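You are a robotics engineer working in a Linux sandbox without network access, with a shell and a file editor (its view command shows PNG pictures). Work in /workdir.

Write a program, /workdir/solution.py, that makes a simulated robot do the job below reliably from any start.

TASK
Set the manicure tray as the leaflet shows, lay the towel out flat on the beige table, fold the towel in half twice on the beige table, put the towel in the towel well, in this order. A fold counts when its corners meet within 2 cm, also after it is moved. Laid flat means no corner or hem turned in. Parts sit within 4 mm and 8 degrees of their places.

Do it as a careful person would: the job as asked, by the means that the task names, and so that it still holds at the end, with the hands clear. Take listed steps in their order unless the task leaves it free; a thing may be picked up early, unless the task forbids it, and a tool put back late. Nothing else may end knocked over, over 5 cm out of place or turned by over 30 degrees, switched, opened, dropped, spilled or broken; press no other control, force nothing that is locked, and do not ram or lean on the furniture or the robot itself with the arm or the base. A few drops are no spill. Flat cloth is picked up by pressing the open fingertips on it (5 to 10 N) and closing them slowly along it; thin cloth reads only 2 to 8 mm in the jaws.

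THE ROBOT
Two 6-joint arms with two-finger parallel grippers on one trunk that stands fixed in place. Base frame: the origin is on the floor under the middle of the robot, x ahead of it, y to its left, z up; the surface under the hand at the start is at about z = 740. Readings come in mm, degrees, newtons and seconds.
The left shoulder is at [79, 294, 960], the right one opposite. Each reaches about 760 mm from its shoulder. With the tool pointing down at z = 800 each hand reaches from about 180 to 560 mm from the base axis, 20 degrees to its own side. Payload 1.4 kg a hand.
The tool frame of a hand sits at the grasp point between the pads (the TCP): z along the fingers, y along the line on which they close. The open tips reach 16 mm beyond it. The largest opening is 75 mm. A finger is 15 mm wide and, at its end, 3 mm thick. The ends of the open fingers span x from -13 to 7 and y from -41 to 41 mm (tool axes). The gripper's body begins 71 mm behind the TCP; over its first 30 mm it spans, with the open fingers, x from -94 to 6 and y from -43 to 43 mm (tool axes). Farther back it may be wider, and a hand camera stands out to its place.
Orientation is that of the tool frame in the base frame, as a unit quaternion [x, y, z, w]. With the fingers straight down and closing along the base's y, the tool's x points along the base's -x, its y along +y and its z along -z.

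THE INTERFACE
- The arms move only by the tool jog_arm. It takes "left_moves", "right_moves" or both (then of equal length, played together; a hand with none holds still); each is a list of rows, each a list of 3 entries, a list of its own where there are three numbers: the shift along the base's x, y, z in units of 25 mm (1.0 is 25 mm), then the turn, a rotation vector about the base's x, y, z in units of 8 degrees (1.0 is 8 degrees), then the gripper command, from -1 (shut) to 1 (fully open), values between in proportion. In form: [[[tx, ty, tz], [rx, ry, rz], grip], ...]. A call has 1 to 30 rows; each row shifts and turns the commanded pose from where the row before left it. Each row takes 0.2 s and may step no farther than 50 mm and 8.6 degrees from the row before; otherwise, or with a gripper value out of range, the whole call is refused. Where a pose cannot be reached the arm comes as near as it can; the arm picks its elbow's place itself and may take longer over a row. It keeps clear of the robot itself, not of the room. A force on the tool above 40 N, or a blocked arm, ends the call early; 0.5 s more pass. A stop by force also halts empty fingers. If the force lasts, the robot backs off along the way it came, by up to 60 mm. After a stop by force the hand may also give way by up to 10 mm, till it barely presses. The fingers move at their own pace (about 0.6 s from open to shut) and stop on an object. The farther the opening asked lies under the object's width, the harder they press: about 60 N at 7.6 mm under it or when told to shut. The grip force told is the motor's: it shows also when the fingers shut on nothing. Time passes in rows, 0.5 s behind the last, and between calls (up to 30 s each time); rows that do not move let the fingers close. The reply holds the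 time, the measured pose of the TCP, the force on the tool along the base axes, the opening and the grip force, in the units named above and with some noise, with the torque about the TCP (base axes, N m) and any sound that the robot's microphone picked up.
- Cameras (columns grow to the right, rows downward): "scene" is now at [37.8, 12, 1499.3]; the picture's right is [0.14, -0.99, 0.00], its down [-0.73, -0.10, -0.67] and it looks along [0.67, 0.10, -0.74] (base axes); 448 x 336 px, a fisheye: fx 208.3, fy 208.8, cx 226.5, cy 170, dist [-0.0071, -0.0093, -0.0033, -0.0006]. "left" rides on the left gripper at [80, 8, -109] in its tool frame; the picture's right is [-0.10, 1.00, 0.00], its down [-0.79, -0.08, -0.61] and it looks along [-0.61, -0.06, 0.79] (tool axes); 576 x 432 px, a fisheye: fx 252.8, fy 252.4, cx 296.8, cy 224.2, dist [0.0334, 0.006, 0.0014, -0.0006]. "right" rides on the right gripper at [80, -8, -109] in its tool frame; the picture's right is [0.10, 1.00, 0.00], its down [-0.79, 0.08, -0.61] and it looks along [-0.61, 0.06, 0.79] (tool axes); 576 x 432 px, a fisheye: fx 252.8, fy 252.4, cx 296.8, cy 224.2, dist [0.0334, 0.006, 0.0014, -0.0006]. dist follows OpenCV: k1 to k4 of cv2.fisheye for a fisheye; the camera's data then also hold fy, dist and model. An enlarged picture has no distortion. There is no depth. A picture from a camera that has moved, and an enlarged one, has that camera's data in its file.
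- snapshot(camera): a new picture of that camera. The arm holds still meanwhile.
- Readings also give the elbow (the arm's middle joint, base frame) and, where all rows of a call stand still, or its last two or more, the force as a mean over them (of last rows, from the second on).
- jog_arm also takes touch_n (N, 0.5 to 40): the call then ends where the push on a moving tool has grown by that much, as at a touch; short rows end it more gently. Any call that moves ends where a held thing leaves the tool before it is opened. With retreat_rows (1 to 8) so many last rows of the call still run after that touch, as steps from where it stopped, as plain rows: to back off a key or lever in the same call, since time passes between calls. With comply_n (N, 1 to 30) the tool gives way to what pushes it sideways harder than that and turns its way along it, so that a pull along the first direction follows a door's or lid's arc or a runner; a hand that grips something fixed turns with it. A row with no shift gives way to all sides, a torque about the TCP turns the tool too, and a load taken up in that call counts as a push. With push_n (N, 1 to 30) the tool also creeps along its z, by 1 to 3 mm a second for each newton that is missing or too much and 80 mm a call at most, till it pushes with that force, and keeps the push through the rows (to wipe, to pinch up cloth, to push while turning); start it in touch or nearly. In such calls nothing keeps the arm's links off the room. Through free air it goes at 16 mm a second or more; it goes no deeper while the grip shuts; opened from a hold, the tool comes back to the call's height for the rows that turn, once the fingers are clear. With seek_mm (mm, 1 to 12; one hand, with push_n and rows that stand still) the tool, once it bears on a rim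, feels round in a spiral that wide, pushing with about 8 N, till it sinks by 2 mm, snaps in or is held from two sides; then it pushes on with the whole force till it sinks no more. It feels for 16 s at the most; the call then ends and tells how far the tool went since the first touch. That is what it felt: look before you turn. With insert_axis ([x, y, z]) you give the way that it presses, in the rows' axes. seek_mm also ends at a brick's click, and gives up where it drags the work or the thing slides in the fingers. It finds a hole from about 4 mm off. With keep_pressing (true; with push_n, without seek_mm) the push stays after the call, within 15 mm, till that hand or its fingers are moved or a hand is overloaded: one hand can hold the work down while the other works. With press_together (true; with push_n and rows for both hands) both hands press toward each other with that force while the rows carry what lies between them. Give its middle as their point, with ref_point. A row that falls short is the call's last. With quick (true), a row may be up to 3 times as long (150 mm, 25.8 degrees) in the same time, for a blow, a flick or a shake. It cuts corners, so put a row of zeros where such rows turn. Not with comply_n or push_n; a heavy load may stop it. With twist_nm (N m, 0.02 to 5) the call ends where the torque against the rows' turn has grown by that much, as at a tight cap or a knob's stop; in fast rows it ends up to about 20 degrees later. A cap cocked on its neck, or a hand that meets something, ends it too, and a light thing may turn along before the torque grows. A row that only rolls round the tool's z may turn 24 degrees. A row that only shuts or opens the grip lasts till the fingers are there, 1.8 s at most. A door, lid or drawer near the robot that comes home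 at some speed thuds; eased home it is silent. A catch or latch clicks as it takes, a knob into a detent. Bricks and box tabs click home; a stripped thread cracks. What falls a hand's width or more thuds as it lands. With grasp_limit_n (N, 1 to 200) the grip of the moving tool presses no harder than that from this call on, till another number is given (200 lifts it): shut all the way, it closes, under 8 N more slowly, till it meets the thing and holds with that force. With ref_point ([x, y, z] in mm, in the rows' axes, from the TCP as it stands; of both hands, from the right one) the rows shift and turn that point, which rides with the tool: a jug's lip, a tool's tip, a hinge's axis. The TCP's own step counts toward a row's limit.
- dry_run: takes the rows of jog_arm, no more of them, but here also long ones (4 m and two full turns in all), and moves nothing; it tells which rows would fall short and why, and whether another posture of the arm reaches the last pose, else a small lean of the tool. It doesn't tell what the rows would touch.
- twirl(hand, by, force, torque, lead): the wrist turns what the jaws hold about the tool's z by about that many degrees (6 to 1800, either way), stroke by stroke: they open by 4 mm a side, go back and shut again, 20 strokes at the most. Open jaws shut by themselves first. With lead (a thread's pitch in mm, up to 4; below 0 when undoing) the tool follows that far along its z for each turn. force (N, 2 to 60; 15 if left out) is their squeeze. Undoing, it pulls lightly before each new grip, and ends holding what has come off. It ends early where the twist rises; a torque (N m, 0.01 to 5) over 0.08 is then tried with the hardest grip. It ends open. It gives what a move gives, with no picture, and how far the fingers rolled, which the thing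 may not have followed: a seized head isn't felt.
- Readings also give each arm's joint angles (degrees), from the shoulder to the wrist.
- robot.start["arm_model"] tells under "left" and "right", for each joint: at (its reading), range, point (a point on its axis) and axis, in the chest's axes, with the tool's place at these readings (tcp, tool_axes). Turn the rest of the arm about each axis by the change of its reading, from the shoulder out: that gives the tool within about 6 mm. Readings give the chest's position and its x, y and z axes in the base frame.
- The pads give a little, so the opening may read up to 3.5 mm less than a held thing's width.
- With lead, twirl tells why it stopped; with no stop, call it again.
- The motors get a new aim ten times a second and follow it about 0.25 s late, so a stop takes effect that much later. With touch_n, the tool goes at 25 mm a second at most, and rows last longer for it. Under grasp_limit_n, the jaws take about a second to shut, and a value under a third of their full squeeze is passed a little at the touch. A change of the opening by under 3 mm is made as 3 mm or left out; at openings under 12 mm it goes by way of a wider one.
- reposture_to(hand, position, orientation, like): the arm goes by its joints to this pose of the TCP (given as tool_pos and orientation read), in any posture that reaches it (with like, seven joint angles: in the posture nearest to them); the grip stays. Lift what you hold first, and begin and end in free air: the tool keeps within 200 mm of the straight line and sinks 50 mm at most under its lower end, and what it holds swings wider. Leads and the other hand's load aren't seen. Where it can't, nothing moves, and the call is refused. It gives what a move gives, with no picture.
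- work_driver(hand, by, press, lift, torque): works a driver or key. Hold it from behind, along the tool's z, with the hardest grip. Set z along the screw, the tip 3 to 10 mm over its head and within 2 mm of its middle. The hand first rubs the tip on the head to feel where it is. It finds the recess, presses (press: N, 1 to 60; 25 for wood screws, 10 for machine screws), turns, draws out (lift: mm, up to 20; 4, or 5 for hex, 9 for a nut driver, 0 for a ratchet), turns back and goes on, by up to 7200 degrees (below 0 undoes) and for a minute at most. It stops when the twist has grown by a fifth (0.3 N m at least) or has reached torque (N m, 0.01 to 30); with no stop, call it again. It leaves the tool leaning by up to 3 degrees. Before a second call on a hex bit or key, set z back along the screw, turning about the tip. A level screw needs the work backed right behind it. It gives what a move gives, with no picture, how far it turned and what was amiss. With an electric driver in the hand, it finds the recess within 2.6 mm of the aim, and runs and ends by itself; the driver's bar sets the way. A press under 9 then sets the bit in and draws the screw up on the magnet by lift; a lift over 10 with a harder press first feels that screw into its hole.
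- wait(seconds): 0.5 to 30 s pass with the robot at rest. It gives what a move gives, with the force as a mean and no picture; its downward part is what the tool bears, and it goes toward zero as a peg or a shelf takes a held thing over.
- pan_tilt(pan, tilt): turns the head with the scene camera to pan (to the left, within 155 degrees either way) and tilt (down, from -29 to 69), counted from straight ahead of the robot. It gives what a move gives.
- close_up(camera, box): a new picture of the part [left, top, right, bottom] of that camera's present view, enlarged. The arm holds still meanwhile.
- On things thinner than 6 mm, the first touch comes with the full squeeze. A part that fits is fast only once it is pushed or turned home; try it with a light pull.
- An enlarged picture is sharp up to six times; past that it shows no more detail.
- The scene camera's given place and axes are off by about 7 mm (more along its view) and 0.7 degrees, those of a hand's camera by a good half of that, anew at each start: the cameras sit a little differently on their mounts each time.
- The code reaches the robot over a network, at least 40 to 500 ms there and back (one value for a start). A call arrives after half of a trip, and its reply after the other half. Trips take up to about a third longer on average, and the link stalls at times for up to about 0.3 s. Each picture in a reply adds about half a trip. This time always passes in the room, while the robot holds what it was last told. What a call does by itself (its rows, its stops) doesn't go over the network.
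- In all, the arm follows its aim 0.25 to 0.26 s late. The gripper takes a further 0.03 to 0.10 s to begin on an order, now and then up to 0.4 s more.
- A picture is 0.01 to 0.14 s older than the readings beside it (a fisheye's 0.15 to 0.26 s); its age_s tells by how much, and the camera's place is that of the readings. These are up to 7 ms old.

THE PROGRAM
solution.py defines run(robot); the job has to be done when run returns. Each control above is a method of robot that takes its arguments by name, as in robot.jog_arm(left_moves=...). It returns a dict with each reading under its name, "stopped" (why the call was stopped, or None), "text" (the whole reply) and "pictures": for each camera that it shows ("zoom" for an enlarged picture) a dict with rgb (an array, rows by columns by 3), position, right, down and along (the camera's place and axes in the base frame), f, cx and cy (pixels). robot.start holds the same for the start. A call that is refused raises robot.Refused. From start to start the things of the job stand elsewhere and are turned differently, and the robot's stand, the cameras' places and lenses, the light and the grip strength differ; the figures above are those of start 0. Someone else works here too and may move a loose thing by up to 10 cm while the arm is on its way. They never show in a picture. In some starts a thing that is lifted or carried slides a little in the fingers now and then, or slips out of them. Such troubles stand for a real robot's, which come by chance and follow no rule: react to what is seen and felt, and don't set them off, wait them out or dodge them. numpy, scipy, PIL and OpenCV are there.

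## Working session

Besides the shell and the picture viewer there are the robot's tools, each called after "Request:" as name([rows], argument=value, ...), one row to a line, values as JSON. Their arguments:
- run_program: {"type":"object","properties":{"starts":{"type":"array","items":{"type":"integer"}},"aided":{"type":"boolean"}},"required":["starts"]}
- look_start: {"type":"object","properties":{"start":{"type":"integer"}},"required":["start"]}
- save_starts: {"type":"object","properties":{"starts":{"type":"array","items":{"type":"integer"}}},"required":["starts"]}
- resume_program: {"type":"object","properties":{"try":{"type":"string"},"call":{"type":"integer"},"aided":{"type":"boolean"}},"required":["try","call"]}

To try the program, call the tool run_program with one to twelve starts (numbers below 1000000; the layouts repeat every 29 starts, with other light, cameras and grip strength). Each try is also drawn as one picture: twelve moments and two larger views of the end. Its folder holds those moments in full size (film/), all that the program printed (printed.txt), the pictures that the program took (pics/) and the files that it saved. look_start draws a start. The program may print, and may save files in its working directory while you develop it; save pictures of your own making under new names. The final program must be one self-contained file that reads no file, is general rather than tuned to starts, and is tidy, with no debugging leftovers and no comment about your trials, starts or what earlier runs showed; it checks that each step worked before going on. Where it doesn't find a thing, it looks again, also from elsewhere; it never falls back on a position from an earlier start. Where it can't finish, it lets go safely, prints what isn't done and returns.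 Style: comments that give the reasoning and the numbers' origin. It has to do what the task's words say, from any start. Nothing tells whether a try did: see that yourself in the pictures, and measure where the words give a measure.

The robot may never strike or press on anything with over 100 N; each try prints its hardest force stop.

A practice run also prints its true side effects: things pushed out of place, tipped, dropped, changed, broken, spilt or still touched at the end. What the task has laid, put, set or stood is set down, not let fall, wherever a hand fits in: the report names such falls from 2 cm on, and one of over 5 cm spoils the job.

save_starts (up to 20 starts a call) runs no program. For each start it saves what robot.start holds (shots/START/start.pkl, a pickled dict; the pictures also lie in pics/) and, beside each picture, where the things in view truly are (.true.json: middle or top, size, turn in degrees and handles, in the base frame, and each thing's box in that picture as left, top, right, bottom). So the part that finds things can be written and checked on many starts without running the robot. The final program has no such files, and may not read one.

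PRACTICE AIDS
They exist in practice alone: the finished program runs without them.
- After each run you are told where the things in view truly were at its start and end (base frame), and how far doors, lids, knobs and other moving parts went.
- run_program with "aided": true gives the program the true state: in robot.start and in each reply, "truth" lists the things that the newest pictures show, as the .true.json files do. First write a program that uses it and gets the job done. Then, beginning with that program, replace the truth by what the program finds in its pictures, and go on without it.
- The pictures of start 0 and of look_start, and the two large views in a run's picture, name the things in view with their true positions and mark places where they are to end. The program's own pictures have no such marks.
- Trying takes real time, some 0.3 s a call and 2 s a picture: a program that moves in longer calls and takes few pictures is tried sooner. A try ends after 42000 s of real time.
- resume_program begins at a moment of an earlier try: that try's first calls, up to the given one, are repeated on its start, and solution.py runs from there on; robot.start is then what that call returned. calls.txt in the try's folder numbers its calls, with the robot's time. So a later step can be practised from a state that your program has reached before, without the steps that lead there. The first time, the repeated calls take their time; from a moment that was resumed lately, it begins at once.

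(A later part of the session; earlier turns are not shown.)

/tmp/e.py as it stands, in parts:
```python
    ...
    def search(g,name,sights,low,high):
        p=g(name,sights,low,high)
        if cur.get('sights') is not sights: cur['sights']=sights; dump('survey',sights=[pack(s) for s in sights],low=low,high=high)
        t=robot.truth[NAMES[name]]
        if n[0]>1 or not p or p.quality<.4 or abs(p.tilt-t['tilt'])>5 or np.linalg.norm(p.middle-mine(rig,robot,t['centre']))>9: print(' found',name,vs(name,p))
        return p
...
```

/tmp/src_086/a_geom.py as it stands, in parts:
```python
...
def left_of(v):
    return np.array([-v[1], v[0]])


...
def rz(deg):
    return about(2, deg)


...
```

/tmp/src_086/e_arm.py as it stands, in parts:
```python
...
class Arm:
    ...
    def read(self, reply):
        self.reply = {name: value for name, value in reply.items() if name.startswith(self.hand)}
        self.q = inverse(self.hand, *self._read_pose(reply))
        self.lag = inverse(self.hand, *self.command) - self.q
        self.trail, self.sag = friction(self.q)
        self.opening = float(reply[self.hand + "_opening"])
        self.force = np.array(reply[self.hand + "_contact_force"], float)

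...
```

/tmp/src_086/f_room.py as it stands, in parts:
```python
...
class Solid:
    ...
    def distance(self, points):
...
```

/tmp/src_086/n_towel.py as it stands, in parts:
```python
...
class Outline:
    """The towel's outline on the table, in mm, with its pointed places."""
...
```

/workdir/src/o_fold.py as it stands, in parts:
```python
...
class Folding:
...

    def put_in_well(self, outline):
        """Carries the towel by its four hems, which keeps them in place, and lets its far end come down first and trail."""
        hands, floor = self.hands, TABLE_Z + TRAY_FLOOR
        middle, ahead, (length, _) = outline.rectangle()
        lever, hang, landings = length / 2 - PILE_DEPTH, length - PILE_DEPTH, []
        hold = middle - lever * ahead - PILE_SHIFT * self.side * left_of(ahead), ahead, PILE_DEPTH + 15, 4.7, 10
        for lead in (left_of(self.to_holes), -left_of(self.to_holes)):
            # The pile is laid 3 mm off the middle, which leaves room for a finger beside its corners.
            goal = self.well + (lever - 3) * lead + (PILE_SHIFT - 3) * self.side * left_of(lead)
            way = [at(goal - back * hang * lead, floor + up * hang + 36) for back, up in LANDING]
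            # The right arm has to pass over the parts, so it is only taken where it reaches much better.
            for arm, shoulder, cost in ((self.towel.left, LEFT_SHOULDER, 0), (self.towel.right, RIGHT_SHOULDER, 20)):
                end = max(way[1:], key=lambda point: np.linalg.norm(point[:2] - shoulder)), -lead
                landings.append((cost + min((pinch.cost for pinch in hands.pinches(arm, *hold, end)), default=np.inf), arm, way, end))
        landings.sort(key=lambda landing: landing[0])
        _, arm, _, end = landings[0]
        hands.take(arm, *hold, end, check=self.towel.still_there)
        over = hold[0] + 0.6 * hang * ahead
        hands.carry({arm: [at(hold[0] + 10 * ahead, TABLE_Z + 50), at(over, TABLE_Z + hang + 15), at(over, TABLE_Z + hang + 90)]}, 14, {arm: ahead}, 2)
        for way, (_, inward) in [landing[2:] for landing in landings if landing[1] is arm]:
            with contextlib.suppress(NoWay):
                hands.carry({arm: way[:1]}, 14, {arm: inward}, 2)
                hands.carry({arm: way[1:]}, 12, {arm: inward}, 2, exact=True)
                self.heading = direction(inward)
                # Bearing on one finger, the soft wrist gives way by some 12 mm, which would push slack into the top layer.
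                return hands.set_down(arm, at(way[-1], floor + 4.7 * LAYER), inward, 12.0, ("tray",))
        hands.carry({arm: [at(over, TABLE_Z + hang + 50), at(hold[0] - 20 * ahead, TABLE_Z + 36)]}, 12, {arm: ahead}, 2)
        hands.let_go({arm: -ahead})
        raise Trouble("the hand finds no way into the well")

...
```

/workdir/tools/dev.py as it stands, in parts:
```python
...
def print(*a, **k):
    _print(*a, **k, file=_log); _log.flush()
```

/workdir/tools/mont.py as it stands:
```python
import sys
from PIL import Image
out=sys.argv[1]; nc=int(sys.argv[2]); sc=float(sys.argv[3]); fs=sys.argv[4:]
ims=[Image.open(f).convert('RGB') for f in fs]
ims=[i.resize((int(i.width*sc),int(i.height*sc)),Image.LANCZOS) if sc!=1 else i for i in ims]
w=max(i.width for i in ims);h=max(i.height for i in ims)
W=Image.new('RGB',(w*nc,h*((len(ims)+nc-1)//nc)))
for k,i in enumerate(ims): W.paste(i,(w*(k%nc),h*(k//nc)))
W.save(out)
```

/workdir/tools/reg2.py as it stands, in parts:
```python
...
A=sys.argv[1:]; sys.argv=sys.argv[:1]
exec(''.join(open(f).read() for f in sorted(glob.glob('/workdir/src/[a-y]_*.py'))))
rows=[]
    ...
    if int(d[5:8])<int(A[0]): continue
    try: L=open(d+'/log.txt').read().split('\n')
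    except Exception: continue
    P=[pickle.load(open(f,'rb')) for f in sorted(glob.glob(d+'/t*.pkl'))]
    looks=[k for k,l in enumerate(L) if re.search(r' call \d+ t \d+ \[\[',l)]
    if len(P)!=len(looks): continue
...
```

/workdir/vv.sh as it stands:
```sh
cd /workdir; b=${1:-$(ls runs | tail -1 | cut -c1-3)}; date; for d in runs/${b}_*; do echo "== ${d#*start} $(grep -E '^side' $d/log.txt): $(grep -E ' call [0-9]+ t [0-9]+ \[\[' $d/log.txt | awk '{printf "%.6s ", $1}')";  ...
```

Request:
run_program(starts=[2,25,27,5,20,16,1,3,4,6,13,0], aided=true)

```text
start 2: the program ran to its end; ended at 871 s after 371 calls; force stops 0; side effects: none; picture: runs/087_start2/film.png
truly, at the start (base frame, mm): manicure tray middle [395.0, -58.0, 752.0], turned -5.0 degrees; hand lotion bottle middle [490.0, -350.0, 797.0], turned 58.0 degrees; cleanser bottle middle [382.0, -529.0, 782.0], turned 90.0 degrees; shine block middle [285.0, -410.0, 790.0], turned -176.0 degrees; salon file middle [466.0, -303.0, 805.0], turned -89.0 degrees; soaking cup middle [197.0, -516.0, 761.0], turned 81.0 degrees; cuticle cream jar middle [536.0, -460.0, 762.0], turned -140.0 degrees; dappen pot middle [444.0, -489.0, 758.0], turned -60.0 degrees; cuticle pusher middle [319.0, -385.0, 806.0], turned -89.0 degrees; towel middle [360.0, 171.0, 764.0], its own corners [[473.0, 206.0, 745.0], [372.0, 177.0, 743.0], [197.0, 188.0, 755.0], [425.0, 215.0, 757.0]], 28% lying open; beige table top [577.0, -490.0, 740.0], turned -90.0 degrees; towel well top [390.0, -120.0, 746.0], turned -5.0 degrees; manicure board middle [354.0, -344.0, 754.0], turned -89.0 degrees
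truly, at the end (base frame, mm): manicure tray middle [393.0, -86.0, 752.0], turned -5.0 degrees; hand lotion bottle middle [490.0, -350.0, 797.0], turned 58.0 degrees; cleanser bottle middle [382.0, -529.0, 782.0], turned 90.0 degrees; shine block middle [285.0, -410.0, 790.0], turned -176.0 degrees; salon file middle [466.0, -303.0, 805.0], turned -89.0 degrees; soaking cup middle [197.0, -516.0, 761.0], turned 81.0 degrees; cuticle cream jar middle [536.0, -460.0, 762.0], turned -140.0 degrees; dappen pot middle [444.0, -489.0, 758.0], turned -60.0 degrees; cuticle pusher middle [319.0, -385.0, 806.0], turned -89.0 degrees; towel middle [371.0, 246.0, 753.0], its own corners [[477.0, 225.0, 743.0], [272.0, 119.0, 757.0], [513.0, 286.0, 745.0], [283.0, 401.0, 744.0]], 47% lying open; towel well top [388.0, -148.0, 746.0], turned -5.0 degrees

start 25: the program ran to its end; ended at 997 s after 424 calls; force stops 0; side effects: none; picture: runs/087_start25/film.png
truly, at the start (base frame, mm): manicure tray middle [508.0, -10.0, 752.0], turned -1.0 degrees; hand lotion bottle middle [351.0, -535.0, 789.0], turned 96.0 degrees; cleanser bottle middle [530.0, -276.0, 790.0], turned 29.0 degrees; shine block middle [528.0, -445.0, 752.0], turned 0.0 degrees; salon file middle [573.0, -265.0, 805.0], turned -90.0 degrees; soaking cup middle [312.0, -436.0, 761.0], turned -35.0 degrees; cuticle cream jar middle [379.0, -240.0, 770.0], turned 88.0 degrees; dappen pot middle [612.0, -430.0, 758.0], turned -22.0 degrees; cuticle pusher middle [425.0, -345.0, 806.0], turned -90.0 degrees; towel middle [517.0, 248.0, 763.0], its own corners [[613.0, 309.0, 744.0], [527.0, 258.0, 743.0], [357.0, 207.0, 747.0], [568.0, 321.0, 763.0]], 29% lying open; beige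 table top [678.0, -440.0, 740.0], turned -90.0 degrees; towel well top [507.0, -72.0, 746.0], turned -1.0 degrees; manicure board middle [460.0, -305.0, 754.0], turned -90.0 degrees
truly, at the end (base frame, mm): manicure tray middle [511.0, -37.0, 752.0], turned 0.0 degrees; hand lotion bottle middle [351.0, -535.0, 789.0], turned 96.0 degrees; cleanser bottle middle [530.0, -276.0, 790.0], turned 29.0 degrees; shine block middle [528.0, -445.0, 752.0], turned 0.0 degrees; salon file middle [573.0, -265.0, 805.0], turned -90.0 degrees; soaking cup middle [312.0, -436.0, 761.0], turned -35.0 degrees; cuticle cream jar middle [379.0, -240.0, 770.0], turned 88.0 degrees; dappen pot middle [612.0, -430.0, 758.0], turned -22.0 degrees; cuticle pusher middle [425.0, -345.0, 806.0], turned -90.0 degrees; towel middle [308.0, 277.0, 747.0], its own corners [[263.0, 351.0, 744.0], [270.0, 159.0, 743.0], [282.0, 124.0, 743.0], [419.0, 324.0, 743.0]], 41% lying open; beige table top [678.0, -440.0, 740.0], turned -90.0 degrees; towel well top [511.0, -98.0, 746.0], turned 0.0 degrees

start 27: the program ran to its end; ended at 737 s after 375 calls; force stops 1, the hardest at 45 N; side effects: none; picture: runs/087_start27/film.png
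truly, at the start (base frame, mm): manicure tray middle [474.0, 87.0, 752.0], turned 167.0 degrees; hand lotion bottle middle [510.0, -317.0, 789.0], turned -122.0 degrees; cleanser bottle middle [662.0, -239.0, 773.0], turned 134.0 degrees; shine block middle [542.0, -227.0, 790.0], turned -79.0 degrees; salon file middle [573.0, -165.0, 805.0], turned -90.0 degrees; soaking cup middle [495.0, -163.0, 769.0], turned 79.0 degrees; cuticle cream jar middle [469.0, -470.0, 762.0], turned -138.0 degrees; dappen pot middle [322.0, -364.0, 758.0], turned -81.0 degrees; cuticle pusher middle [425.0, -245.0, 806.0], turned -90.0 degrees; towel middle [535.0, 285.0, 766.0], its own corners [[618.0, 357.0, 744.0], [541.0, 293.0, 743.0], [395.0, 209.0, 754.0], [563.0, 351.0, 743.0]], 26% lying open; beige table top [677.0, -340.0, 740.0], turned -90.0 degrees; towel well top [488.0, 148.0, 746.0], turned 167.0 degrees; manicure board middle [460.0, -205.0, 754.0], turned -90.0 degrees
truly, at the end (base frame, mm): manicure tray middle [468.0, 60.0, 752.0], turned 167.0 degrees; hand lotion bottle middle [510.0, -317.0, 789.0], turned -122.0 degrees; cleanser bottle middle [662.0, -239.0, 773.0], turned 134.0 degrees; shine block middle [542.0, -227.0, 790.0], turned -79.0 degrees; salon file middle [573.0, -165.0, 805.0], turned -90.0 degrees; soaking cup middle [495.0, -163.0, 769.0], turned 79.0 degrees; cuticle cream jar middle [469.0, -470.0, 762.0], turned -138.0 degrees; dappen pot middle [322.0, -364.0, 758.0], turned -81.0 degrees; towel middle [472.0, 118.0, 759.0], its own corners [[556.0, 71.0, 749.0], [555.0, 75.0, 767.0], [553.0, 61.0, 756.0], [551.0, 59.0, 750.0]], 26% lying open; beige table top [677.0, -340.0, 740.0], turned -90.0 degrees; towel well top [482.0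, 121.0, 746.0], turned 167.0 degrees

start 5: the program ran to its end; ended at 377 s after 189 calls; force stops 0; side effects: none; picture: runs/087_start5/film.png
truly, at the start (base frame, mm): manicure tray middle [424.0, -66.0, 752.0], turned 158.0 degrees; hand lotion bottle middle [599.0, -324.0, 789.0], turned -165.0 degrees; cleanser bottle middle [351.0, -320.0, 790.0], turned 54.0 degrees; shine block middle [454.0, -308.0, 790.0], turned 57.0 degrees; salon file middle [505.0, -312.0, 805.0], turned -90.0 degrees; soaking cup middle [295.0, -590.0, 761.0], turned 169.0 degrees; cuticle cream jar middle [403.0, -465.0, 760.0], turned 0.0 degrees; dappen pot middle [583.0, -477.0, 758.0], turned -157.0 degrees; cuticle pusher middle [357.0, -392.0, 806.0], turned -90.0 degrees; towel middle [467.0, 153.0, 764.0], its own corners [[565.0, 207.0, 745.0], [471.0, 163.0, 743.0], [314.0, 137.0, 744.0], [520.0, 223.0, 757.0]], 25% lying open; beige table top [627.0, -490.0, 740.0], turned -90.0 degrees; towel well top [447.0, -9.0, 746.0], turned 158.0 degrees; manicure board middle [392.0, -352.0, 754.0], turned -90.0 degrees
truly, at the end (base frame, mm): manicure tray middle [424.0, -84.0, 752.0], turned 156.0 degrees; hand lotion bottle middle [599.0, -324.0, 789.0], turned -165.0 degrees; cleanser bottle middle [351.0, -320.0, 790.0], turned 54.0 degrees; shine block middle [454.0, -308.0, 790.0], turned 57.0 degrees; salon file middle [505.0, -312.0, 805.0], turned -90.0 degrees; soaking cup middle [295.0, -590.0, 761.0], turned 169.0 degrees; cuticle cream jar middle [403.0, -465.0, 760.0], turned 0.0 degrees; dappen pot middle [583.0, -477.0, 758.0], turned -157.0 degrees; cuticle pusher middle [357.0, -392.0, 806.0], turned -90.0 degrees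; towel middle [445.0, -22.0, 759.0], its own corners [[542.0, 8.0, 757.0], [537.0, 7.0, 749.0], [537.0, -8.0, 749.0], [536.0, -3.0, 775.0]], 27% lying open; beige table top [627.0, -490.0, 740.0], turned -90.0 degrees; towel well top [449.0, -27.0, 746.0], turned 156.0 degrees

start 20: the program ran to its end; ended at 409 s after 214 calls; force stops 0; side effects: none; picture: runs/087_start20/film.png
truly, at the start (base frame, mm): manicure tray middle [403.0, -81.0, 752.0], turned -90.0 degrees; hand lotion bottle middle [260.0, -513.0, 789.0], turned -160.0 degrees; cleanser bottle middle [472.0, -444.0, 782.0], turned 25.0 degrees; shine block middle [578.0, -254.0, 752.0], turned -91.0 degrees; salon file middle [480.0, -262.0, 805.0], turned -93.0 degrees; soaking cup middle [233.0, -302.0, 769.0], turned 103.0 degrees; cuticle cream jar middle [334.0, -239.0, 770.0], turned 161.0 degrees; dappen pot middle [407.0, -491.0, 758.0], turned 145.0 degrees; cuticle pusher middle [328.0, -334.0, 806.0], turned -93.0 degrees; towel middle [388.0, 264.0, 763.0], its own corners [[501.0, 276.0, 743.0], [397.0, 267.0, 742.0], [236.0, 285.0, 750.0], [458.0, 327.0, 747.0]], 31% lying open; beige table top [577.0, -440.0, 740.0], turned -90.0 degrees; towel well top [341.0, -80.0, 746.0], turned -90.0 degrees; manicure board middle [365.0, -296.0, 754.0], turned -93.0 degrees
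truly, at the end (base frame, mm): manicure tray middle [403.0, -81.0, 752.0], turned -90.0 degrees; hand lotion bottle middle [260.0, -513.0, 789.0], turned -160.0 degrees; cleanser bottle middle [472.0, -444.0, 782.0], turned 25.0 degrees; shine block middle [578.0, -254.0, 752.0], turned -91.0 degrees; salon file middle [480.0, -262.0, 805.0], turned -93.0 degrees; soaking cup middle [233.0, -302.0, 769.0], turned 103.0 degrees; cuticle cream jar middle [334.0, -239.0, 770.0], turned 161.0 degrees; dappen pot middle [407.0, -491.0, 758.0], turned 145.0 degrees; cuticle pusher middle [328.0, -334.0, 806.0], turned -93.0 degrees; towel middle [345.0, -83.0, 759.0], its own corners [[407.0, -156.0, 763.0], [402.0, -170.0, 754.0], [392.0, -171.0, 749.0], [397.0, -163.0, 770.0]], 26% lying open; beige table top [577.0, -440.0, 740.0], turned -90.0 degrees; towel well top [341.0, -80.0, 746.0], turned -90.0 degrees

start 16: the program ran to its end; ended at 865 s after 388 calls; force stops 0; side effects: none; picture: runs/087_start16/film.png
truly, at the start (base frame, mm): manicure tray middle [414.0, -6.0, 752.0], turned -79.0 degrees; hand lotion bottle middle [270.0, -291.0, 797.0], turned 104.0 degrees; cleanser bottle middle [592.0, -247.0, 755.0], turned -90.0 degrees; shine block middle [439.0, -470.0, 782.0], turned 2.0 degrees; salon file middle [512.0, -210.0, 805.0], turned -90.0 degrees; soaking cup middle [504.0, -409.0, 761.0], turned 66.0 degrees; cuticle cream jar middle [289.0, -209.0, 770.0], turned -90.0 degrees; dappen pot middle [585.0, -328.0, 758.0], turned -136.0 degrees; cuticle pusher middle [365.0, -291.0, 806.0], turned -90.0 degrees; towel middle [384.0, 307.0, 763.0], its own corners [[495.0, 340.0, 745.0], [401.0, 313.0, 743.0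], [221.0, 313.0, 751.0], [448.0, 366.0, 752.0]], 28% lying open; beige table top [627.0, -390.0, 740.0], turned -90.0 degrees; towel well top [353.0, -18.0, 746.0], turned -79.0 degrees; manicure board middle [400.0, -251.0, 754.0], turned -90.0 degrees
truly, at the end (base frame, mm): manicure tray middle [415.0, -14.0, 752.0], turned -77.0 degrees; hand lotion bottle middle [270.0, -291.0, 797.0], turned 104.0 degrees; cleanser bottle middle [592.0, -247.0, 755.0], turned -90.0 degrees; shine block middle [439.0, -470.0, 782.0], turned 2.0 degrees; salon file middle [512.0, -210.0, 805.0], turned -90.0 degrees; soaking cup middle [504.0, -409.0, 761.0], turned 66.0 degrees; cuticle cream jar middle [289.0, -209.0, 770.0], turned -90.0 degrees; dappen pot middle [585.0, -328.0, 758.0], turned -136.0 degrees; cuticle pusher middle [365.0, -291.0, 806.0], turned -90.0 degrees; towel middle [363.0, -24.0, 758.0], its own corners [[328.0, -113.0, 755.0], [330.0, -117.0, 760.0], [344.0, -115.0, 768.0], [331.0, -117.0, 749.0]], 27% lying open; beige table top [627.0, -390.0, 740.0], turned -90.0 degrees; towel well top [354.0, -28.0, 746.0], turned -77.0 degrees

start 1: the program ran to its end; ended at 378 s after 177 calls; force stops 0; side effects: none; picture: runs/087_start1/film.png
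truly, at the start (base frame, mm): manicure tray middle [385.0, -49.0, 752.0], turned -91.0 degrees; hand lotion bottle middle [468.0, -427.0, 758.0], turned 4.0 degrees; cleanser bottle middle [348.0, -471.0, 782.0], turned -127.0 degrees; shine block middle [304.0, -408.0, 782.0], turned -79.0 degrees; salon file middle [524.0, -246.0, 805.0], turned -88.0 degrees; soaking cup middle [529.0, -316.0, 769.0], turned 127.0 degrees; cuticle cream jar middle [515.0, -491.0, 762.0], turned 22.0 degrees; dappen pot middle [458.0, -296.0, 766.0], turned -3.0 degrees; cuticle pusher middle [379.0, -332.0, 806.0], turned -88.0 degrees; towel middle [475.0, 195.0, 764.0], its own corners [[572.0, 256.0, 744.0], [485.0, 208.0, 743.0], [319.0, 156.0, 749.0], [517.0, 267.0, 763.0]], 25% lying open; beige table top [627.0, -440.0, 740.0], turned -90.0 degrees; towel well top [324.0, -47.0, 746.0], turned -91.0 degrees; manicure board middle [413.0, -290.0, 754.0], turned -88.0 degrees
truly, at the end (base frame, mm): manicure tray middle [385.0, -49.0, 752.0], turned -91.0 degrees; hand lotion bottle middle [468.0, -427.0, 758.0], turned 4.0 degrees; cleanser bottle middle [348.0, -471.0, 782.0], turned -127.0 degrees; shine block middle [304.0, -408.0, 782.0], turned -79.0 degrees; salon file middle [524.0, -246.0, 805.0], turned -88.0 degrees; soaking cup middle [529.0, -316.0, 769.0], turned 127.0 degrees; cuticle cream jar middle [515.0, -491.0, 762.0], turned 22.0 degrees; dappen pot middle [458.0, -296.0, 766.0], turned -3.0 degrees; cuticle pusher middle [379.0, -332.0, 806.0], turned -88.0 degrees; towel middle [329.0, -46.0, 758.0], its own corners [[269.0, -117.0, 762.0], [277.0, -134.0, 764.0], [284.0, -130.0, 772.0], [275.0, -123.0, 749.0]], 27% lying open; beige table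 top [627.0, -440.0, 740.0], turned -90.0 degrees; towel well top [324.0, -47.0, 746.0], turned -91.0 degrees

start 3: the program ran to its end; ended at 731 s after 350 calls; force stops 0; side effects: none; picture: runs/087_start3/film.png
truly, at the start (base frame, mm): manicure tray middle [488.0, -43.0, 752.0], turned -84.0 degrees; hand lotion bottle middle [423.0, -278.0, 797.0], turned 151.0 degrees; cleanser bottle middle [356.0, -348.0, 790.0], turned -85.0 degrees; shine block middle [517.0, -322.0, 790.0], turned -95.0 degrees; salon file middle [573.0, -265.0, 805.0], turned -90.0 degrees; soaking cup middle [524.0, -560.0, 761.0], turned -2.0 degrees; cuticle cream jar middle [588.0, -424.0, 762.0], turned 129.0 degrees; dappen pot middle [270.0, -370.0, 754.0], turned 82.0 degrees; cuticle pusher middle [425.0, -345.0, 806.0], turned -90.0 degrees; towel middle [472.0, 150.0, 766.0], its own corners [[540.0, 233.0, 743.0], [466.0, 158.0, 743.0], [331.0, 70.0, 764.0], [493.0, 233.0, 763.0]], 26% lying open; beige table top [677.0, -440.0, 740.0], turned -90.0 degrees; towel well top [427.0, -49.0, 746.0], turned -84.0 degrees; manicure board middle [460.0, -305.0, 754.0], turned -90.0 degrees
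truly, at the end (base frame, mm): manicure tray middle [488.0, -43.0, 752.0], turned -84.0 degrees; hand lotion bottle middle [423.0, -278.0, 797.0], turned 151.0 degrees; cleanser bottle middle [356.0, -348.0, 790.0], turned -85.0 degrees; shine block middle [517.0, -322.0, 790.0], turned -95.0 degrees; salon file middle [573.0, -265.0, 805.0], turned -90.0 degrees; soaking cup middle [524.0, -560.0, 761.0], turned -2.0 degrees; cuticle cream jar middle [588.0, -424.0, 762.0], turned 129.0 degrees; dappen pot middle [270.0, -370.0, 754.0], turned 82.0 degrees; cuticle pusher middle [425.0, -345.0, 806.0], turned -90.0 degrees; towel middle [376.0, 249.0, 751.0], its own corners [[335.0, 437.0, 747.0], [418.0, 339.0, 743.0], [277.0, 94.0, 767.0], [464.0, 153.0, 743.0]], 51% lying open; beige table top [677.0, -440.0, 740.0], turned -90.0 degrees; towel well top [427.0, -49.0, 746.0], turned -84.0 degrees

start 4: the program ran to its end; ended at 882 s after 409 calls; force stops 0; side effects: none; picture: runs/087_start4/film.png
truly, at the start (base frame, mm): manicure tray middle [420.0, 2.0, 752.0], turned 10.0 degrees; hand lotion bottle middle [451.0, -221.0, 797.0], turned -139.0 degrees; cleanser bottle middle [594.0, -242.0, 782.0], turned 164.0 degrees; shine block middle [661.0, -406.0, 782.0], turned 22.0 degrees; salon file middle [523.0, -215.0, 805.0], turned -90.0 degrees; soaking cup middle [275.0, -407.0, 761.0], turned 89.0 degrees; cuticle cream jar middle [233.0, -214.0, 762.0], turned 139.0 degrees; dappen pot middle [445.0, -460.0, 758.0], turned -32.0 degrees; cuticle pusher middle [375.0, -295.0, 806.0], turned -90.0 degrees; towel middle [439.0, 218.0, 766.0], its own corners [[526.0, 285.0, 743.0], [445.0, 223.0, 743.0], [290.0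, 164.0, 743.0], [474.0, 290.0, 749.0]], 25% lying open; beige table top [627.0, -390.0, 740.0], turned -90.0 degrees; towel well top [431.0, -59.0, 746.0], turned 10.0 degrees; manicure board middle [410.0, -255.0, 754.0], turned -90.0 degrees
truly, at the end (base frame, mm): manicure tray middle [423.0, -4.0, 752.0], turned 11.0 degrees; hand lotion bottle middle [451.0, -221.0, 797.0], turned -139.0 degrees; cleanser bottle middle [594.0, -242.0, 782.0], turned 164.0 degrees; shine block middle [661.0, -406.0, 782.0], turned 22.0 degrees; salon file middle [523.0, -215.0, 805.0], turned -90.0 degrees; soaking cup middle [275.0, -407.0, 761.0], turned 89.0 degrees; cuticle cream jar middle [233.0, -214.0, 762.0], turned 139.0 degrees; dappen pot middle [445.0, -460.0, 758.0], turned -32.0 degrees; cuticle pusher middle [375.0, -295.0, 806.0], turned -90.0 degrees; towel middle [427.0, -56.0, 759.0], its own corners [[524.0, -79.0, 751.0], [523.0, -84.0, 758.0], [511.0, -79.0, 777.0], [525.0, -68.0, 749.0]], 26% lying open; beige table top [627.0, -390.0, 740.0], turned -90.0 degrees; towel well top [435.0, -65.0, 746.0], turned 11.0 degrees

start 6: the program ran to its end; ended at 1163 s after 497 calls; force stops 0; side effects: none; picture: runs/087_start6/film.png
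truly, at the start (base frame, mm): manicure tray middle [431.0, 30.0, 752.0], turned 102.0 degrees; hand lotion bottle middle [304.0, -271.0, 797.0], turned 25.0 degrees; cleanser bottle middle [562.0, -380.0, 782.0], turned -133.0 degrees; shine block middle [380.0, -383.0, 782.0], turned 25.0 degrees; salon file middle [523.0, -215.0, 805.0], turned -90.0 degrees; soaking cup middle [451.0, -374.0, 761.0], turned -165.0 degrees; cuticle cream jar middle [233.0, -209.0, 762.0], turned 113.0 degrees; dappen pot middle [447.0, -245.0, 766.0], turned -103.0 degrees; cuticle pusher middle [375.0, -295.0, 806.0], turned -90.0 degrees; towel middle [398.0, 211.0, 764.0], its own corners [[484.0, 286.0, 744.0], [406.0, 224.0, 743.0], [254.0, 142.0, 747.0], [420.0, 285.0, 755.0]], 23% lying open; beige table top [628.0, -390.0, 740.0], turned -90.0 degrees; towel well top [492.0, 42.0, 746.0], turned 102.0 degrees; manicure board middle [410.0, -255.0, 754.0], turned -90.0 degrees
truly, at the end (base frame, mm): manicure tray middle [438.0, 5.0, 752.0], turned 100.0 degrees; hand lotion bottle middle [304.0, -271.0, 797.0], turned 25.0 degrees; cleanser bottle middle [562.0, -380.0, 782.0], turned -133.0 degrees; shine block middle [380.0, -383.0, 782.0], turned 25.0 degrees; salon file middle [523.0, -215.0, 805.0], turned -90.0 degrees; soaking cup middle [451.0, -374.0, 761.0], turned -165.0 degrees; cuticle cream jar middle [233.0, -209.0, 762.0], turned 113.0 degrees; dappen pot middle [447.0, -245.0, 766.0], turned -103.0 degrees; cuticle pusher middle [375.0, -295.0, 806.0], turned -90.0 degrees; towel middle [364.0, 341.0, 747.0], its own corners [[271.0, 152.0, 744.0], [299.0, 367.0, 754.0], [498.0, 489.0, 747.0], [248.0, 473.0, 747.0]], 67% lying open; beige table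 top [628.0, -390.0, 740.0], turned -90.0 degrees; towel well top [499.0, 16.0, 746.0], turned 100.0 degrees

start 13: the program ran to its end; ended at 1343 s after 572 calls; force stops 0; side effects: none; picture: runs/087_start13/film.png
truly, at the start (base frame, mm): manicure tray middle [429.0, -88.0, 752.0], turned 179.0 degrees; hand lotion bottle middle [619.0, -229.0, 789.0], turned 171.0 degrees; cleanser bottle middle [653.0, -424.0, 782.0], turned 52.0 degrees; shine block middle [709.0, -484.0, 782.0], turned 43.0 degrees; salon file middle [573.0, -315.0, 805.0], turned -90.0 degrees; soaking cup middle [492.0, -391.0, 769.0], turned -89.0 degrees; cuticle cream jar middle [293.0, -311.0, 766.0], turned -96.0 degrees; dappen pot middle [472.0, -488.0, 758.0], turned -34.0 degrees; cuticle pusher middle [425.0, -395.0, 806.0], turned -90.0 degrees; towel middle [480.0, 211.0, 762.0], its own corners [[578.0, 265.0, 745.0], [489.0, 219.0, 743.0], [322.0, 187.0, 769.0], [538.0, 294.0, 750.0]], 31% lying open; beige table top [677.0, -490.0, 740.0], turned -90.0 degrees; towel well top [430.0, -26.0, 746.0], turned 179.0 degrees; manicure board middle [460.0, -355.0, 754.0], turned -90.0 degrees
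truly, at the end (base frame, mm): manicure tray middle [431.0, -118.0, 752.0], turned 179.0 degrees; hand lotion bottle middle [619.0, -229.0, 789.0], turned 171.0 degrees; cleanser bottle middle [653.0, -424.0, 782.0], turned 52.0 degrees; shine block middle [709.0, -484.0, 782.0], turned 43.0 degrees; salon file middle [573.0, -315.0, 805.0], turned -90.0 degrees; soaking cup middle [492.0, -391.0, 769.0], turned -89.0 degrees; cuticle cream jar middle [293.0, -311.0, 766.0], turned -96.0 degrees; dappen pot middle [472.0, -488.0, 758.0], turned -34.0 degrees; cuticle pusher middle [425.0, -395.0, 806.0], turned -90.0 degrees; towel middle [411.0, 250.0, 746.0], its own corners [[332.0, 131.0, 748.0], [330.0, 380.0, 755.0], [328.0, 369.0, 743.0], [340.0, 113.0, 747.0]], 52% lying open; beige table top [677.0, -490.0, 740.0], turned -90.0 degrees; towel well top [432.0, -56.0, 746.0], turned 179.0 degrees

start 0: the program ran to its end; ended at 1044 s after 476 calls; force stops 0; side effects: none; picture: runs/087_start0/film.png
truly, at the start (base frame, mm): manicure tray middle [425.0, 16.0, 752.0], turned -89.0 degrees; hand lotion bottle middle [605.0, -326.0, 768.0], turned -117.0 degrees; cleanser bottle middle [430.0, -504.0, 782.0], turned 74.0 degrees; shine block middle [542.0, -382.0, 782.0], turned 152.0 degrees; salon file middle [522.0, -215.0, 805.0], turned -90.0 degrees; soaking cup middle [308.0, -430.0, 761.0], turned -95.0 degrees; cuticle cream jar middle [244.0, -225.0, 766.0], turned -176.0 degrees; dappen pot middle [470.0, -406.0, 758.0], turned 161.0 degrees; cuticle pusher middle [375.0, -295.0, 806.0], turned -90.0 degrees; towel middle [410.0, 228.0, 764.0], its own corners [[500.0, 294.0, 744.0], [417.0, 238.0, 743.0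], [254.0, 177.0, 750.0], [454.0, 303.0, 762.0]], 28% lying open; beige table top [627.0, -390.0, 740.0], turned -90.0 degrees; towel well top [363.0, 15.0, 746.0], turned -89.0 degrees; manicure board middle [410.0, -255.0, 754.0], turned -90.0 degrees
truly, at the end (base frame, mm): manicure tray middle [425.0, 16.0, 752.0], turned -89.0 degrees; hand lotion bottle middle [605.0, -326.0, 768.0], turned -117.0 degrees; cleanser bottle middle [430.0, -504.0, 782.0], turned 74.0 degrees; shine block middle [542.0, -382.0, 782.0], turned 152.0 degrees; salon file middle [522.0, -215.0, 805.0], turned -90.0 degrees; soaking cup middle [308.0, -430.0, 761.0], turned -95.0 degrees; cuticle cream jar middle [244.0, -225.0, 766.0], turned -176.0 degrees; dappen pot middle [470.0, -406.0, 758.0], turned 161.0 degrees; towel middle [365.0, 11.0, 760.0], its own corners [[323.0, -70.0, 751.0], [315.0, -65.0, 751.0], [333.0, -41.0, 749.0], [322.0, -68.0, 776.0]], 26% lying open; beige table top [627.0, -390.0, 740.0], turned -90.0 degrees; towel well top [363.0, 15.0, 746.0], turned -89.0 degrees
```

```bash
cd /workdir && ./vv.sh 087 | cut -c1-150
```

```text
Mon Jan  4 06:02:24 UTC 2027
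== 0 side -1: None turn_o lay_fl first_ second open_f lay_fl lay_fl turn_o draw_c turn_o lay_fl first_ second put_in square 
first_ fold1 err 0.9 True [13. 18.]
second e   2   5 side [10 9 5] end [-5 7 -1] gap 11 [182 139] j 15  
 pinch left [394.4 400.5] L 4 op 68.0 cost 4 yaw -2 tilt 10 -> 6.7
 pinch left [395.3 393.5] L 4 op 75.0 cost 4 yaw -2 tilt 10 -> 6.8
 pinch left [396.2 386.6] L 4 op 75.0 cost 4 yaw -2 tilt 10 -> 6.6
open_f fold1 err -9.9 False [11. 36.]
first_ fold1 err 3.1 True [13. 21.]
second e  -1   6 side [13 7 4] end [-1 10 1] gap 13 [179 137] j 14  
put_in e  -2  13 side [13 6 4] end [17 24 18] gap 25 [172 142] j 15 room [23 17] [22 12] skew -6 
TROUBLE cap
== 1 side -1: None turn_o lay_fl first_ second put_in square 
first_ fold1 err 1.6 True [15. 18.]
second e  -6  11 side [13 4 -3] end [-6 9 8] gap 21 [177 141] j 14  
put_in e  -1   9 side [12 8 1] end [-4 12 2] gap 16 [181 139] j 14 room [22 26] [16 11] skew -3 
square e  -8  12 side [6 -1 -9] end [-6 11 7] gap 20 [182 139] j 14 room [21 26] [16  8] skew -4 l yaw -0 tilt 0 from -14 to 13 z 3
== 13 side -1: None turn_o lay_fl first_ second open_f lay_fl draw_c lay_ac lay_ac turn_o turn_o lay_fl first_ lay_fl first_ 
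first_ fold1 err -1.1 True [11. 16.]
second e  -4   4 side [9 4 -3] end [-6 4 -1] gap 13 [181 139] j 13  
 pinch left [413.7 311.2] L 4 op 68.0 cost 9 yaw -15 tilt 10 -> 6.5
 pinch left [414.3 304.2] L 4 op 75.0 cost 9 yaw -15 tilt 10 -> 9.1
open_f fold1 err -12.3 False [17. 25.]
first_ fold1 err 10.7 False [23. 34.]
TROUBLE cap
== 16 side -1: None turn_o lay_fl first_ second open_f second open_f lay_fl lay_fl first_ second put_in square 
first_ fold1 err -2.2 True [ 9. 12.]
second e   3  -7 side [8 14 -1] end [-2 -4 -12] gap 17 [183 146] j 20  
 pinch left [380.7 398.9] L 4 op 68.0 cost 0 yaw 0 tilt 0 -> 8.0
open_f fold1 err -4.1 True [ 9. 13.]
second e   6 -11 side [7 17 2] end [-2 -5 -19] gap 21 [184 144] j 23  
 pinch left [377.4 390.2] L 4 op 68.0 cost 0 yaw 0 tilt 0 -> 7.2
open_f fold1 err -4.3 False [ 8. 13.]
lay_fl fold1 err -3.2 False [22. 95.]
first_ fold1 err 0.0 True [11. 16.]
second e   3   4 side [8 13 0] end [-3 4 1] gap 14 [177 146] j 19  
put_in e   2   1 side [8 12 -1] end [-6 0 -4] gap 14 [174 142] j 15 room [28 25] [16  7] skew -3 
square e  -7   3 side [2 1 -13] end [-5 0 2] gap 16 [181 137] j 15 room [25 28] [16  2] skew -6 r yaw 0 tilt 0 from -15 to 15 z 1
== 2 side 1: None turn_o lay_fl first_ second open_f second second second second draw_o draw_c lay_ac turn_o draw_c lay_ac 
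first_ fold1 err -5.2 True [ 7. 12.]
second e  -1   3 side [6 9 -4] end [-2 -1 5] gap 15 [185 139] j 16  
 pinch left [471.8 174.3] L 4 op 68.0 cost 0 yaw -6 tilt 0 -> 8.6
open_f fold1 err -5.3 True [6. 7.]
Towel: the left hand cannot get at the cloth
second fold1 err -5.5 True [6. 7.]
Towel: the left hand cannot get at the cloth
second fold1 err -5.5 True [6. 7.]
Towel: the left hand cannot get at the cloth
second fold1 err -5.6 True [6. 7.]
Towel: the left hand cannot get at the cloth
second fold1 err -5.5 True [6. 7.]
TROUBLE cap
== 20 side 1: None turn_o lay_fl first_ second open_f second put_in square 
first_ fold1 err -0.7 True [11. 15.]
second e   1  -2 side [7 7 2] end [-4 -3 -6] gap 8 [186 136] j 15  
 pinch left [383.3 125.3] L 4 op 68.0 cost 0 yaw 0 tilt 0 -> 8.6
open_f fold1 err 1.6 True [ 9. 17.]
second e   5 -15 side [8 13 5] end [-3 -20 -13] gap 24 [193 138] j 18  
put_in e   5 -11 side [10 14 5] end [-1 -16 -8] gap 21 [179 140] j 15 room [21 17] [19 22] skew -3 
square e   4 -11 side [10 14 5] end [-1 -16 -8] gap 21 [179 140] j 15 room [21 17] [19 22] skew -3 NOTAP
== 25 side -1: None turn_o lay_fl first_ second open_f lay_fl first_ second draw_c lay_ac lay_ac turn_o 
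first_ fold1 err -2.4 True [12. 14.]
second e   9 -17 side [9 23 3] end [-8 -16 -27] gap 28 [178 157] j 30  
 pinch left [379.1 364.4] L 4 op 68.0 cost 12 yaw -15 tilt 10 -> 8.3
open_f fold1 err -13.8 False [11. 40.]
first_ fold1 err 2.3 True [13. 24.]
second e  14   3 side [14 26 17] end [-3 8 -4] gap 27 [178 148] j 21  
 pinch left [364.8 401.1] L 4 op 59.0 cost 61 yaw -73 tilt 30 -> 7.3
 pinch left [371.8 401.9] L 4 op 66.0 cost 62 yaw -73 tilt 30 -> 4.4
  STOP the arm stopped: row 6 (row 6: the arm would meet the robot's body; short by 18.0 mm and 3.0 degrees) [('left' [11.0 67.0 -25.0 -14.0 -14.0 27.
Towel: the arm stopped: row 6 (row 6: the arm would meet the robot's body; short by 18.0 mm and 3.0 degrees)
Towel: the right hand got no cloth
TROUBLE cap
== 27 side -1: None shift lay_fl smooth first_ lay_fl smooth lay_fl smooth first_ second put_in square 
first_ fold1 err 5.8 False [14. 18.]
first_ fold1 err 4.0 True [11. 15.]
second e   4  -1 side [10 12 7] end [-4 0 -6] gap 12 [180 141] j 14  
  STOP the arm stopped: stopped in row 19 (left hand): the force on the tool passed its limit at 45 N (the readings are from after the stop); the comm
put_in e  -2   0 side [9 9 -4] end [-1 2 -2] gap 14 [191 137] j 14 room [16  4] [ 3 13] skew -12 
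TROUBLE cap
== 3 side -1: None turn_o lay_fl first_ second put_in square square square draw_c lay_ac lay_ac lay_ac 
first_ fold1 err 1.7 True [14. 19.]
second e  -2   4 side [12 6 2] end [-3 6 -2] gap 12 [181 140] j 14  
put_in e  -1   6 side [12 5 5] end [-6 7 -1] gap 14 [179 141] j 15 room [25 26] [18 10] skew 1 
square e -10   7 side [-4 -10 -13] end [-4 9 3] gap 14 [181 141] j 18 room [22 31] [20  2] skew -2 r yaw 0 tilt 0 from -14 to 15 z 3
square e -11   8 side [-9 -15 -18] end [-2 10 5] gap 18 [182 143] j 22 room [20 32] [20  0] skew -2 r yaw 0 tilt 0 from -15 to 14 z 1
square e -14  10 side [-17 -23 -23] end [0 11 7] gap 25 [182 145] j 26 room [19 32] [20  0] skew -2 r yaw 0 tilt 0 from -14 to 16 z 1
 pinch left [ 417.7 -111.5] L 4 op 59.0 cost 23 yaw 6 tilt 20 -> 7.5
 pinch left [ 417.  -104.5] L 4 op 66.0 cost 23 yaw 6 tilt 20 -> 3.5
TROUBLE cap
== 4 side -1: None turn_o lay_fl first_ lay_fl first_ second draw_c lay_fl smooth first_ second put_in square 
first_ fold1 err 6.0 False [15. 33.]
first_ fold1 err -5.9 True [6. 8.]
second e   3  -4 side [2 11 -3] end [-1 -2 -7] gap 15 [183 146] j 20  
 pinch left [359.5 464.6] L 4 op 59.0 cost 154 yaw 87 tilt 30 -> 3.6
draw_c fold1 err -27.0 False [15. 65.]
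first_ fold1 err -2.2 True [ 5. 11.]
second e   9  -6 side [5 18 5] end [0 0 -12] gap 18 [181 145] j 18  
put_in e   9  -9 side [9 19 8] end [-4 -4 -18] gap 20 [185 142] j 15 room [23 20] [4 4] skew -7 
TROUBLE cap
== 5 side 1: None turn_o lay_fl first_ second put_in square 
first_ fold1 err -4.3 True [10. 13.]
second e   1   1 side [7 12 -1] end [-4 2 -4] gap 14 [181 142] j 15  
put_in e   4   1 side [14 17 4] end [-6 -2 -3] gap 17 [186 143] j 16 room [23 13] [12 22] skew 1 
square e   4   1 side [14 17 4] end [-6 -2 -3] gap 17 [186 143] j 16 room [23 13] [12 22] skew 1 NOTAP
== 6 side -1: None turn_o lay_fl first_ lay_fl turn_o turn_o lay_fl first_ first_ draw_c lay_ac lay_ac 
first_ fold1 err 6.1 False [21. 24.]
  STOP the arm stopped: row 6 (row 6: the arm would meet the robot's body; short by 15.0 mm and 2.0 degrees) [('left' [24.0 11.0 63.0 -91.0 10.0 42.0]
Towel: the arm stopped: row 6 (row 6: the arm would meet the robot's body; short by 15.0 mm and 2.0 degrees)
Towel: the free hem has not come down flat
Towel: the free hem has not come down flat
TROUBLE cap
```

```bash
cd /workdir && cat > tools/reg3.py <<'E'
import glob,re,sys,pickle,numpy as np
A=sys.argv[1:]; sys.argv=sys.argv[:1]
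exec(''.join(open(f).read() for f in sorted(glob.glob('/workdir/src/[a-y]_*.py'))))
def frame(o,c):
    mid,sz,turn=cv2.minAreaRect(o.points.astype(np.float32)); u=rz(turn)[:2,0]; v=left_of(u)
    if sz[0]<sz[1]: u,v=v,u
    r=c[:,:2].mean(0)-np.array(mid); return np.c_[v*np.sign(r@v),u*np.sign(r@u)],np.sort(sz)[::-1]
I=lambda x:' '.join('%3d'%v for v in np.round(x))
for d in sorted(glob.glob('runs/0[789]*')):
    if int(d[5:8])<int(A[0]): continue
    try: L=open(d+'/log.txt').read().split('\n')
    except Exception: continue
    P=[pickle.load(open(f,'rb')) for f in sorted(glob.glob(d+'/t*.pkl'))]
    looks=[k for k,l in enumerate(L) if re.search(r' call \d+ t \d+ \[\[',l)]
    if len(P)!=len(looks): continue
    for n,k in enumerate(looks):
        if n and L[k].split()[0] in('put_in_well','WELL'):
            seg=L[looks[n-1]:k]; pin=[l for l in seg if 'L 4.7 op' in l]; let=[l for l in seg if l.startswith('  let')]
            if not pin: continue
            c0,c1=P[n-1][3],P[n][3]; B=c0[:,2].argmin(); o=[3-B,(B+2)%4,B^1]
            (F0,s0),(F1,s1)=frame(Outline(P[n-1][2]),c0),frame(Outline(P[n][2]),c1); r0,r1=(c0[o]-c0[B])[:,:2]@F0,(c1[o]-c1[B])[:,:2]@F1
            print('%-8s'%d[5:].replace('start',''),n,pin[-1].split()[1][0],'w',[float(p.split('->')[1]) for p in pin],re.search(r'tilt \d+',pin[-1]).group(0)[4:],'| ds',I((r1-r0)[:,0]),'| de',I((r1-r0)[:,1]),'| %.0f>%.0f'%(spatial.distance.pdist(c0[:,:2]).max(),spatial.distance.pdist(c1[:,:2]).max()),I(s1),'STOP'*any('STOP' in l for l in seg),'DROP'*any('DROPPED' in l for l in seg),let and re.search(r'miss (.*?)\'',let[-1]).group(1).replace('slant ','').replace('yaw ',''))
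E
python tools/reg3.py 83
```

```text
083_10   5 l w [11.7]  10 | ds   3   4   3 | de   2   0   0 | 15>16 179 140   [-6, 14, -5] 6 -4
083_16   5 l w [13.7]  0 | ds   0   0   0 | de  -1  -1   2 | 17>15 173 139   [-2, 2, 1] 0 -1
083_18   5 l w [10.0]  10 | ds   3  10  12 | de   4  -3  -4 | 11>13 172 137 STOP  [-4, 6, -2] 9 -2
083_2    5 l w [11.2]  30 | ds   0  -3  -7 | de   6   7   6 | 13>18 195 139   [-3, 6, -6] 8 1
083_20   5 l w [13.9]  10 | ds  -1  -2  -7 | de   0  -3  -3 | 13>16 172 144   [0, 2, 1] 0 -2
083_22   5 l w [12.4]  0 | ds   1  -3  -3 | de  -3  -3   1 | 11>17 178 140   [-1, 3, 2] 0 -2
083_23   5 l w [12.8]  38 | ds   0   0  -3 | de  -1  -2  -1 | 16>17 176 143  DROP [-1, 8, -4] 7 -4
083_28   5 l w [13.1]  10 | ds  -1   3   1 | de  -5  -3  -1 | 19>23 175 146   [-2, 3, 0] 1 -2
083_9    5 l w [11.7]  10 | ds  -2  -5  -2 | de   2   0  -4 | 17>17 189 136   [-1, -2, 1] 0 2
085_1    7 l w [13.4]  0 | ds   0   0  -2 | de  -1  -6   0 | 21>22 175 146   []
085_18   7 l w [12.8]  10 | ds   3   8  10 | de   3  -1  -1 | 12>16 172 140 STOP  []
085_25   7 l w [8.6]  38 | ds  -2  -6 -12 | de   3  15  26 | 28>29 196 145   []
085_28   7 l w [14.0]  10 | ds   2   0   0 | de  -4  -3   4 | 20>21 176 144   []
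085_9    7 l w [16.4]  20 | ds  -1  -3  -3 | de  -5   2   0 | 10>11 188 137   []
086_10   15 l w [11.4]  20 | ds   2   6   7 | de  -1  -3  -4 | 16>11 180 137   [-5, 11, -3] 7 -2
086_15   7 l w [13.3]  0 | ds   3   5   7 | de  -4   0  -1 | 14>17 176 140   [1, 3, 1] 0 -1
086_2    17 l w [11.7]  30 | ds   0  -3  -4 | de  -3  -4  -4 | 16>17 187 133   [0, 2, 2] 1 1
086_20   14 l w [12.6]  10 | ds   4   3   0 | de  -2  -3  -3 | 10>15 175 136   [-1, 4, 0] 1 -2
086_21   18 l w [13.7]  0 | ds   0   2   4 | de   0  -3  -4 | 13>11 182 141   [-3, 0, 1] 1 1
086_28   8 l w [12.0]  0 | ds   2   2   2 | de   1  -1  -3 | 13>13 176 138   [-1, 4, 1] 1 -2
087_0    14 l w [11.6]  0 | ds   0  -1   0 | de  17  15  17 | 13>25 172 142   [-3, 2, 1] 0 -2
087_1    5 l w [14.3]  0 | ds  -1   4   4 | de   2   2  -6 | 21>16 181 139   [-1, 3, 1] 0 -1
087_16   12 l w [12.9]  0 | ds   0  -1  -1 | de  -3  -5  -5 | 14>14 174 142   [-2, 2, 1] 0 -1
087_20   7 l w [11.8]  10 | ds   2   1   0 | de   2   5   5 | 24>21 179 140   [-2, 5, 0] 1 -2
087_27   11 l w [12.5]  20 | ds  -1  -3 -11 | de   3   2   4 | 12>14 191 137 STOP  [-4, 0, 0] 1 2
087_3    5 l w [14.5]  20 | ds   0  -1   3 | de  -3   0   1 | 12>14 179 141   [-1, 5, 0] 1 -2
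087_4    12 l w [13.6]  30 | ds   4   1   2 | de  -4  -4  -7 | 18>20 185 142   [-1, 3, 1] 1 1
087_5    5 l w [13.7]  20 | ds   7   5   6 | de  -2  -3   1 | 14>17 186 143   [-5, 4, -2] 7 2
```

```bash
cd /workdir && tail -12 runs/087_start0/log.txt | cut -c1-220; ls runs/087_start0/t*.png | tail -5; python tools/mont.py v/m.png 4 1.0 $(ls runs/087_start0/t*.png | tail -4) $(ls runs/087_start4/t*.png | tail -4)
```

```text
 pinch left [403.9 218.7] L 2 op 58.0 cost 0 yaw 8 tilt 0 -> 8.3
  let ['l miss [1, 0, 0] slant 1 yaw -0'] [[381, 388]] [[304, 397, 800], [310, 426, 749], [312, 414, 743], [338, 343, 788]]
second_fold call 438 t 975 [[300, 406, 750], [309, 414, 749], [311, 401, 743], [309, 405, 770]] open 0.27 top 774.0 sides [12 14 27 21] area 228 rect [179. 137.]
   GAPS [12. 12.  9. 13.  9.  4.] [[-10, 7], [1, 13], [0, 0], [-1, 4]] [750 749 743 770]
VAR second e  -1   6 side [13, 7, 4] end [-1, 10, 1] gap 13 [179, 137] j 14  
 pinch left [367.5 375.2] L 4.7 op 73.0 cost 4 yaw -79 tilt 0 -> 11.6
  let ['l miss [-3, 2, 1] slant 0 yaw -2'] [[346, -18]] [[322, -33, 816], [306, -32, 800], [319, -17, 794], [315, -3, 829]]
put_in_well call 460 t 1022 [[310, -76, 753], [303, -68, 749], [314, -51, 755], [312, -69, 777]] open 0.27 top 782.0 sides [11 21 28 25] area 231 rect [142. 172.]
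   GAPS [11. 25.  7. 21.  9. 18.] [[7, -8], [0, 0], [13, 17], [9, -1]] [753 749 755 777]
VAR put_in e  -2  13 side [13, 6, 4] end [17, 24, 18] gap 25 [172, 142] j 15 room [23 17] [22 12] skew -6 
square_up call 476 t 1043 [[319, -75, 751], [312, -70, 751], [330, -46, 749], [319, -73, 776]] open 0.26 top 785.0 sides [ 9 30 39 25] area 228 rect [141. 176.]
TROUBLE cap
runs/087_start0/t13.png
runs/087_start0/t14.png
runs/087_start0/t15.png
runs/087_start0/t16.png
runs/087_start0/t17.png
```

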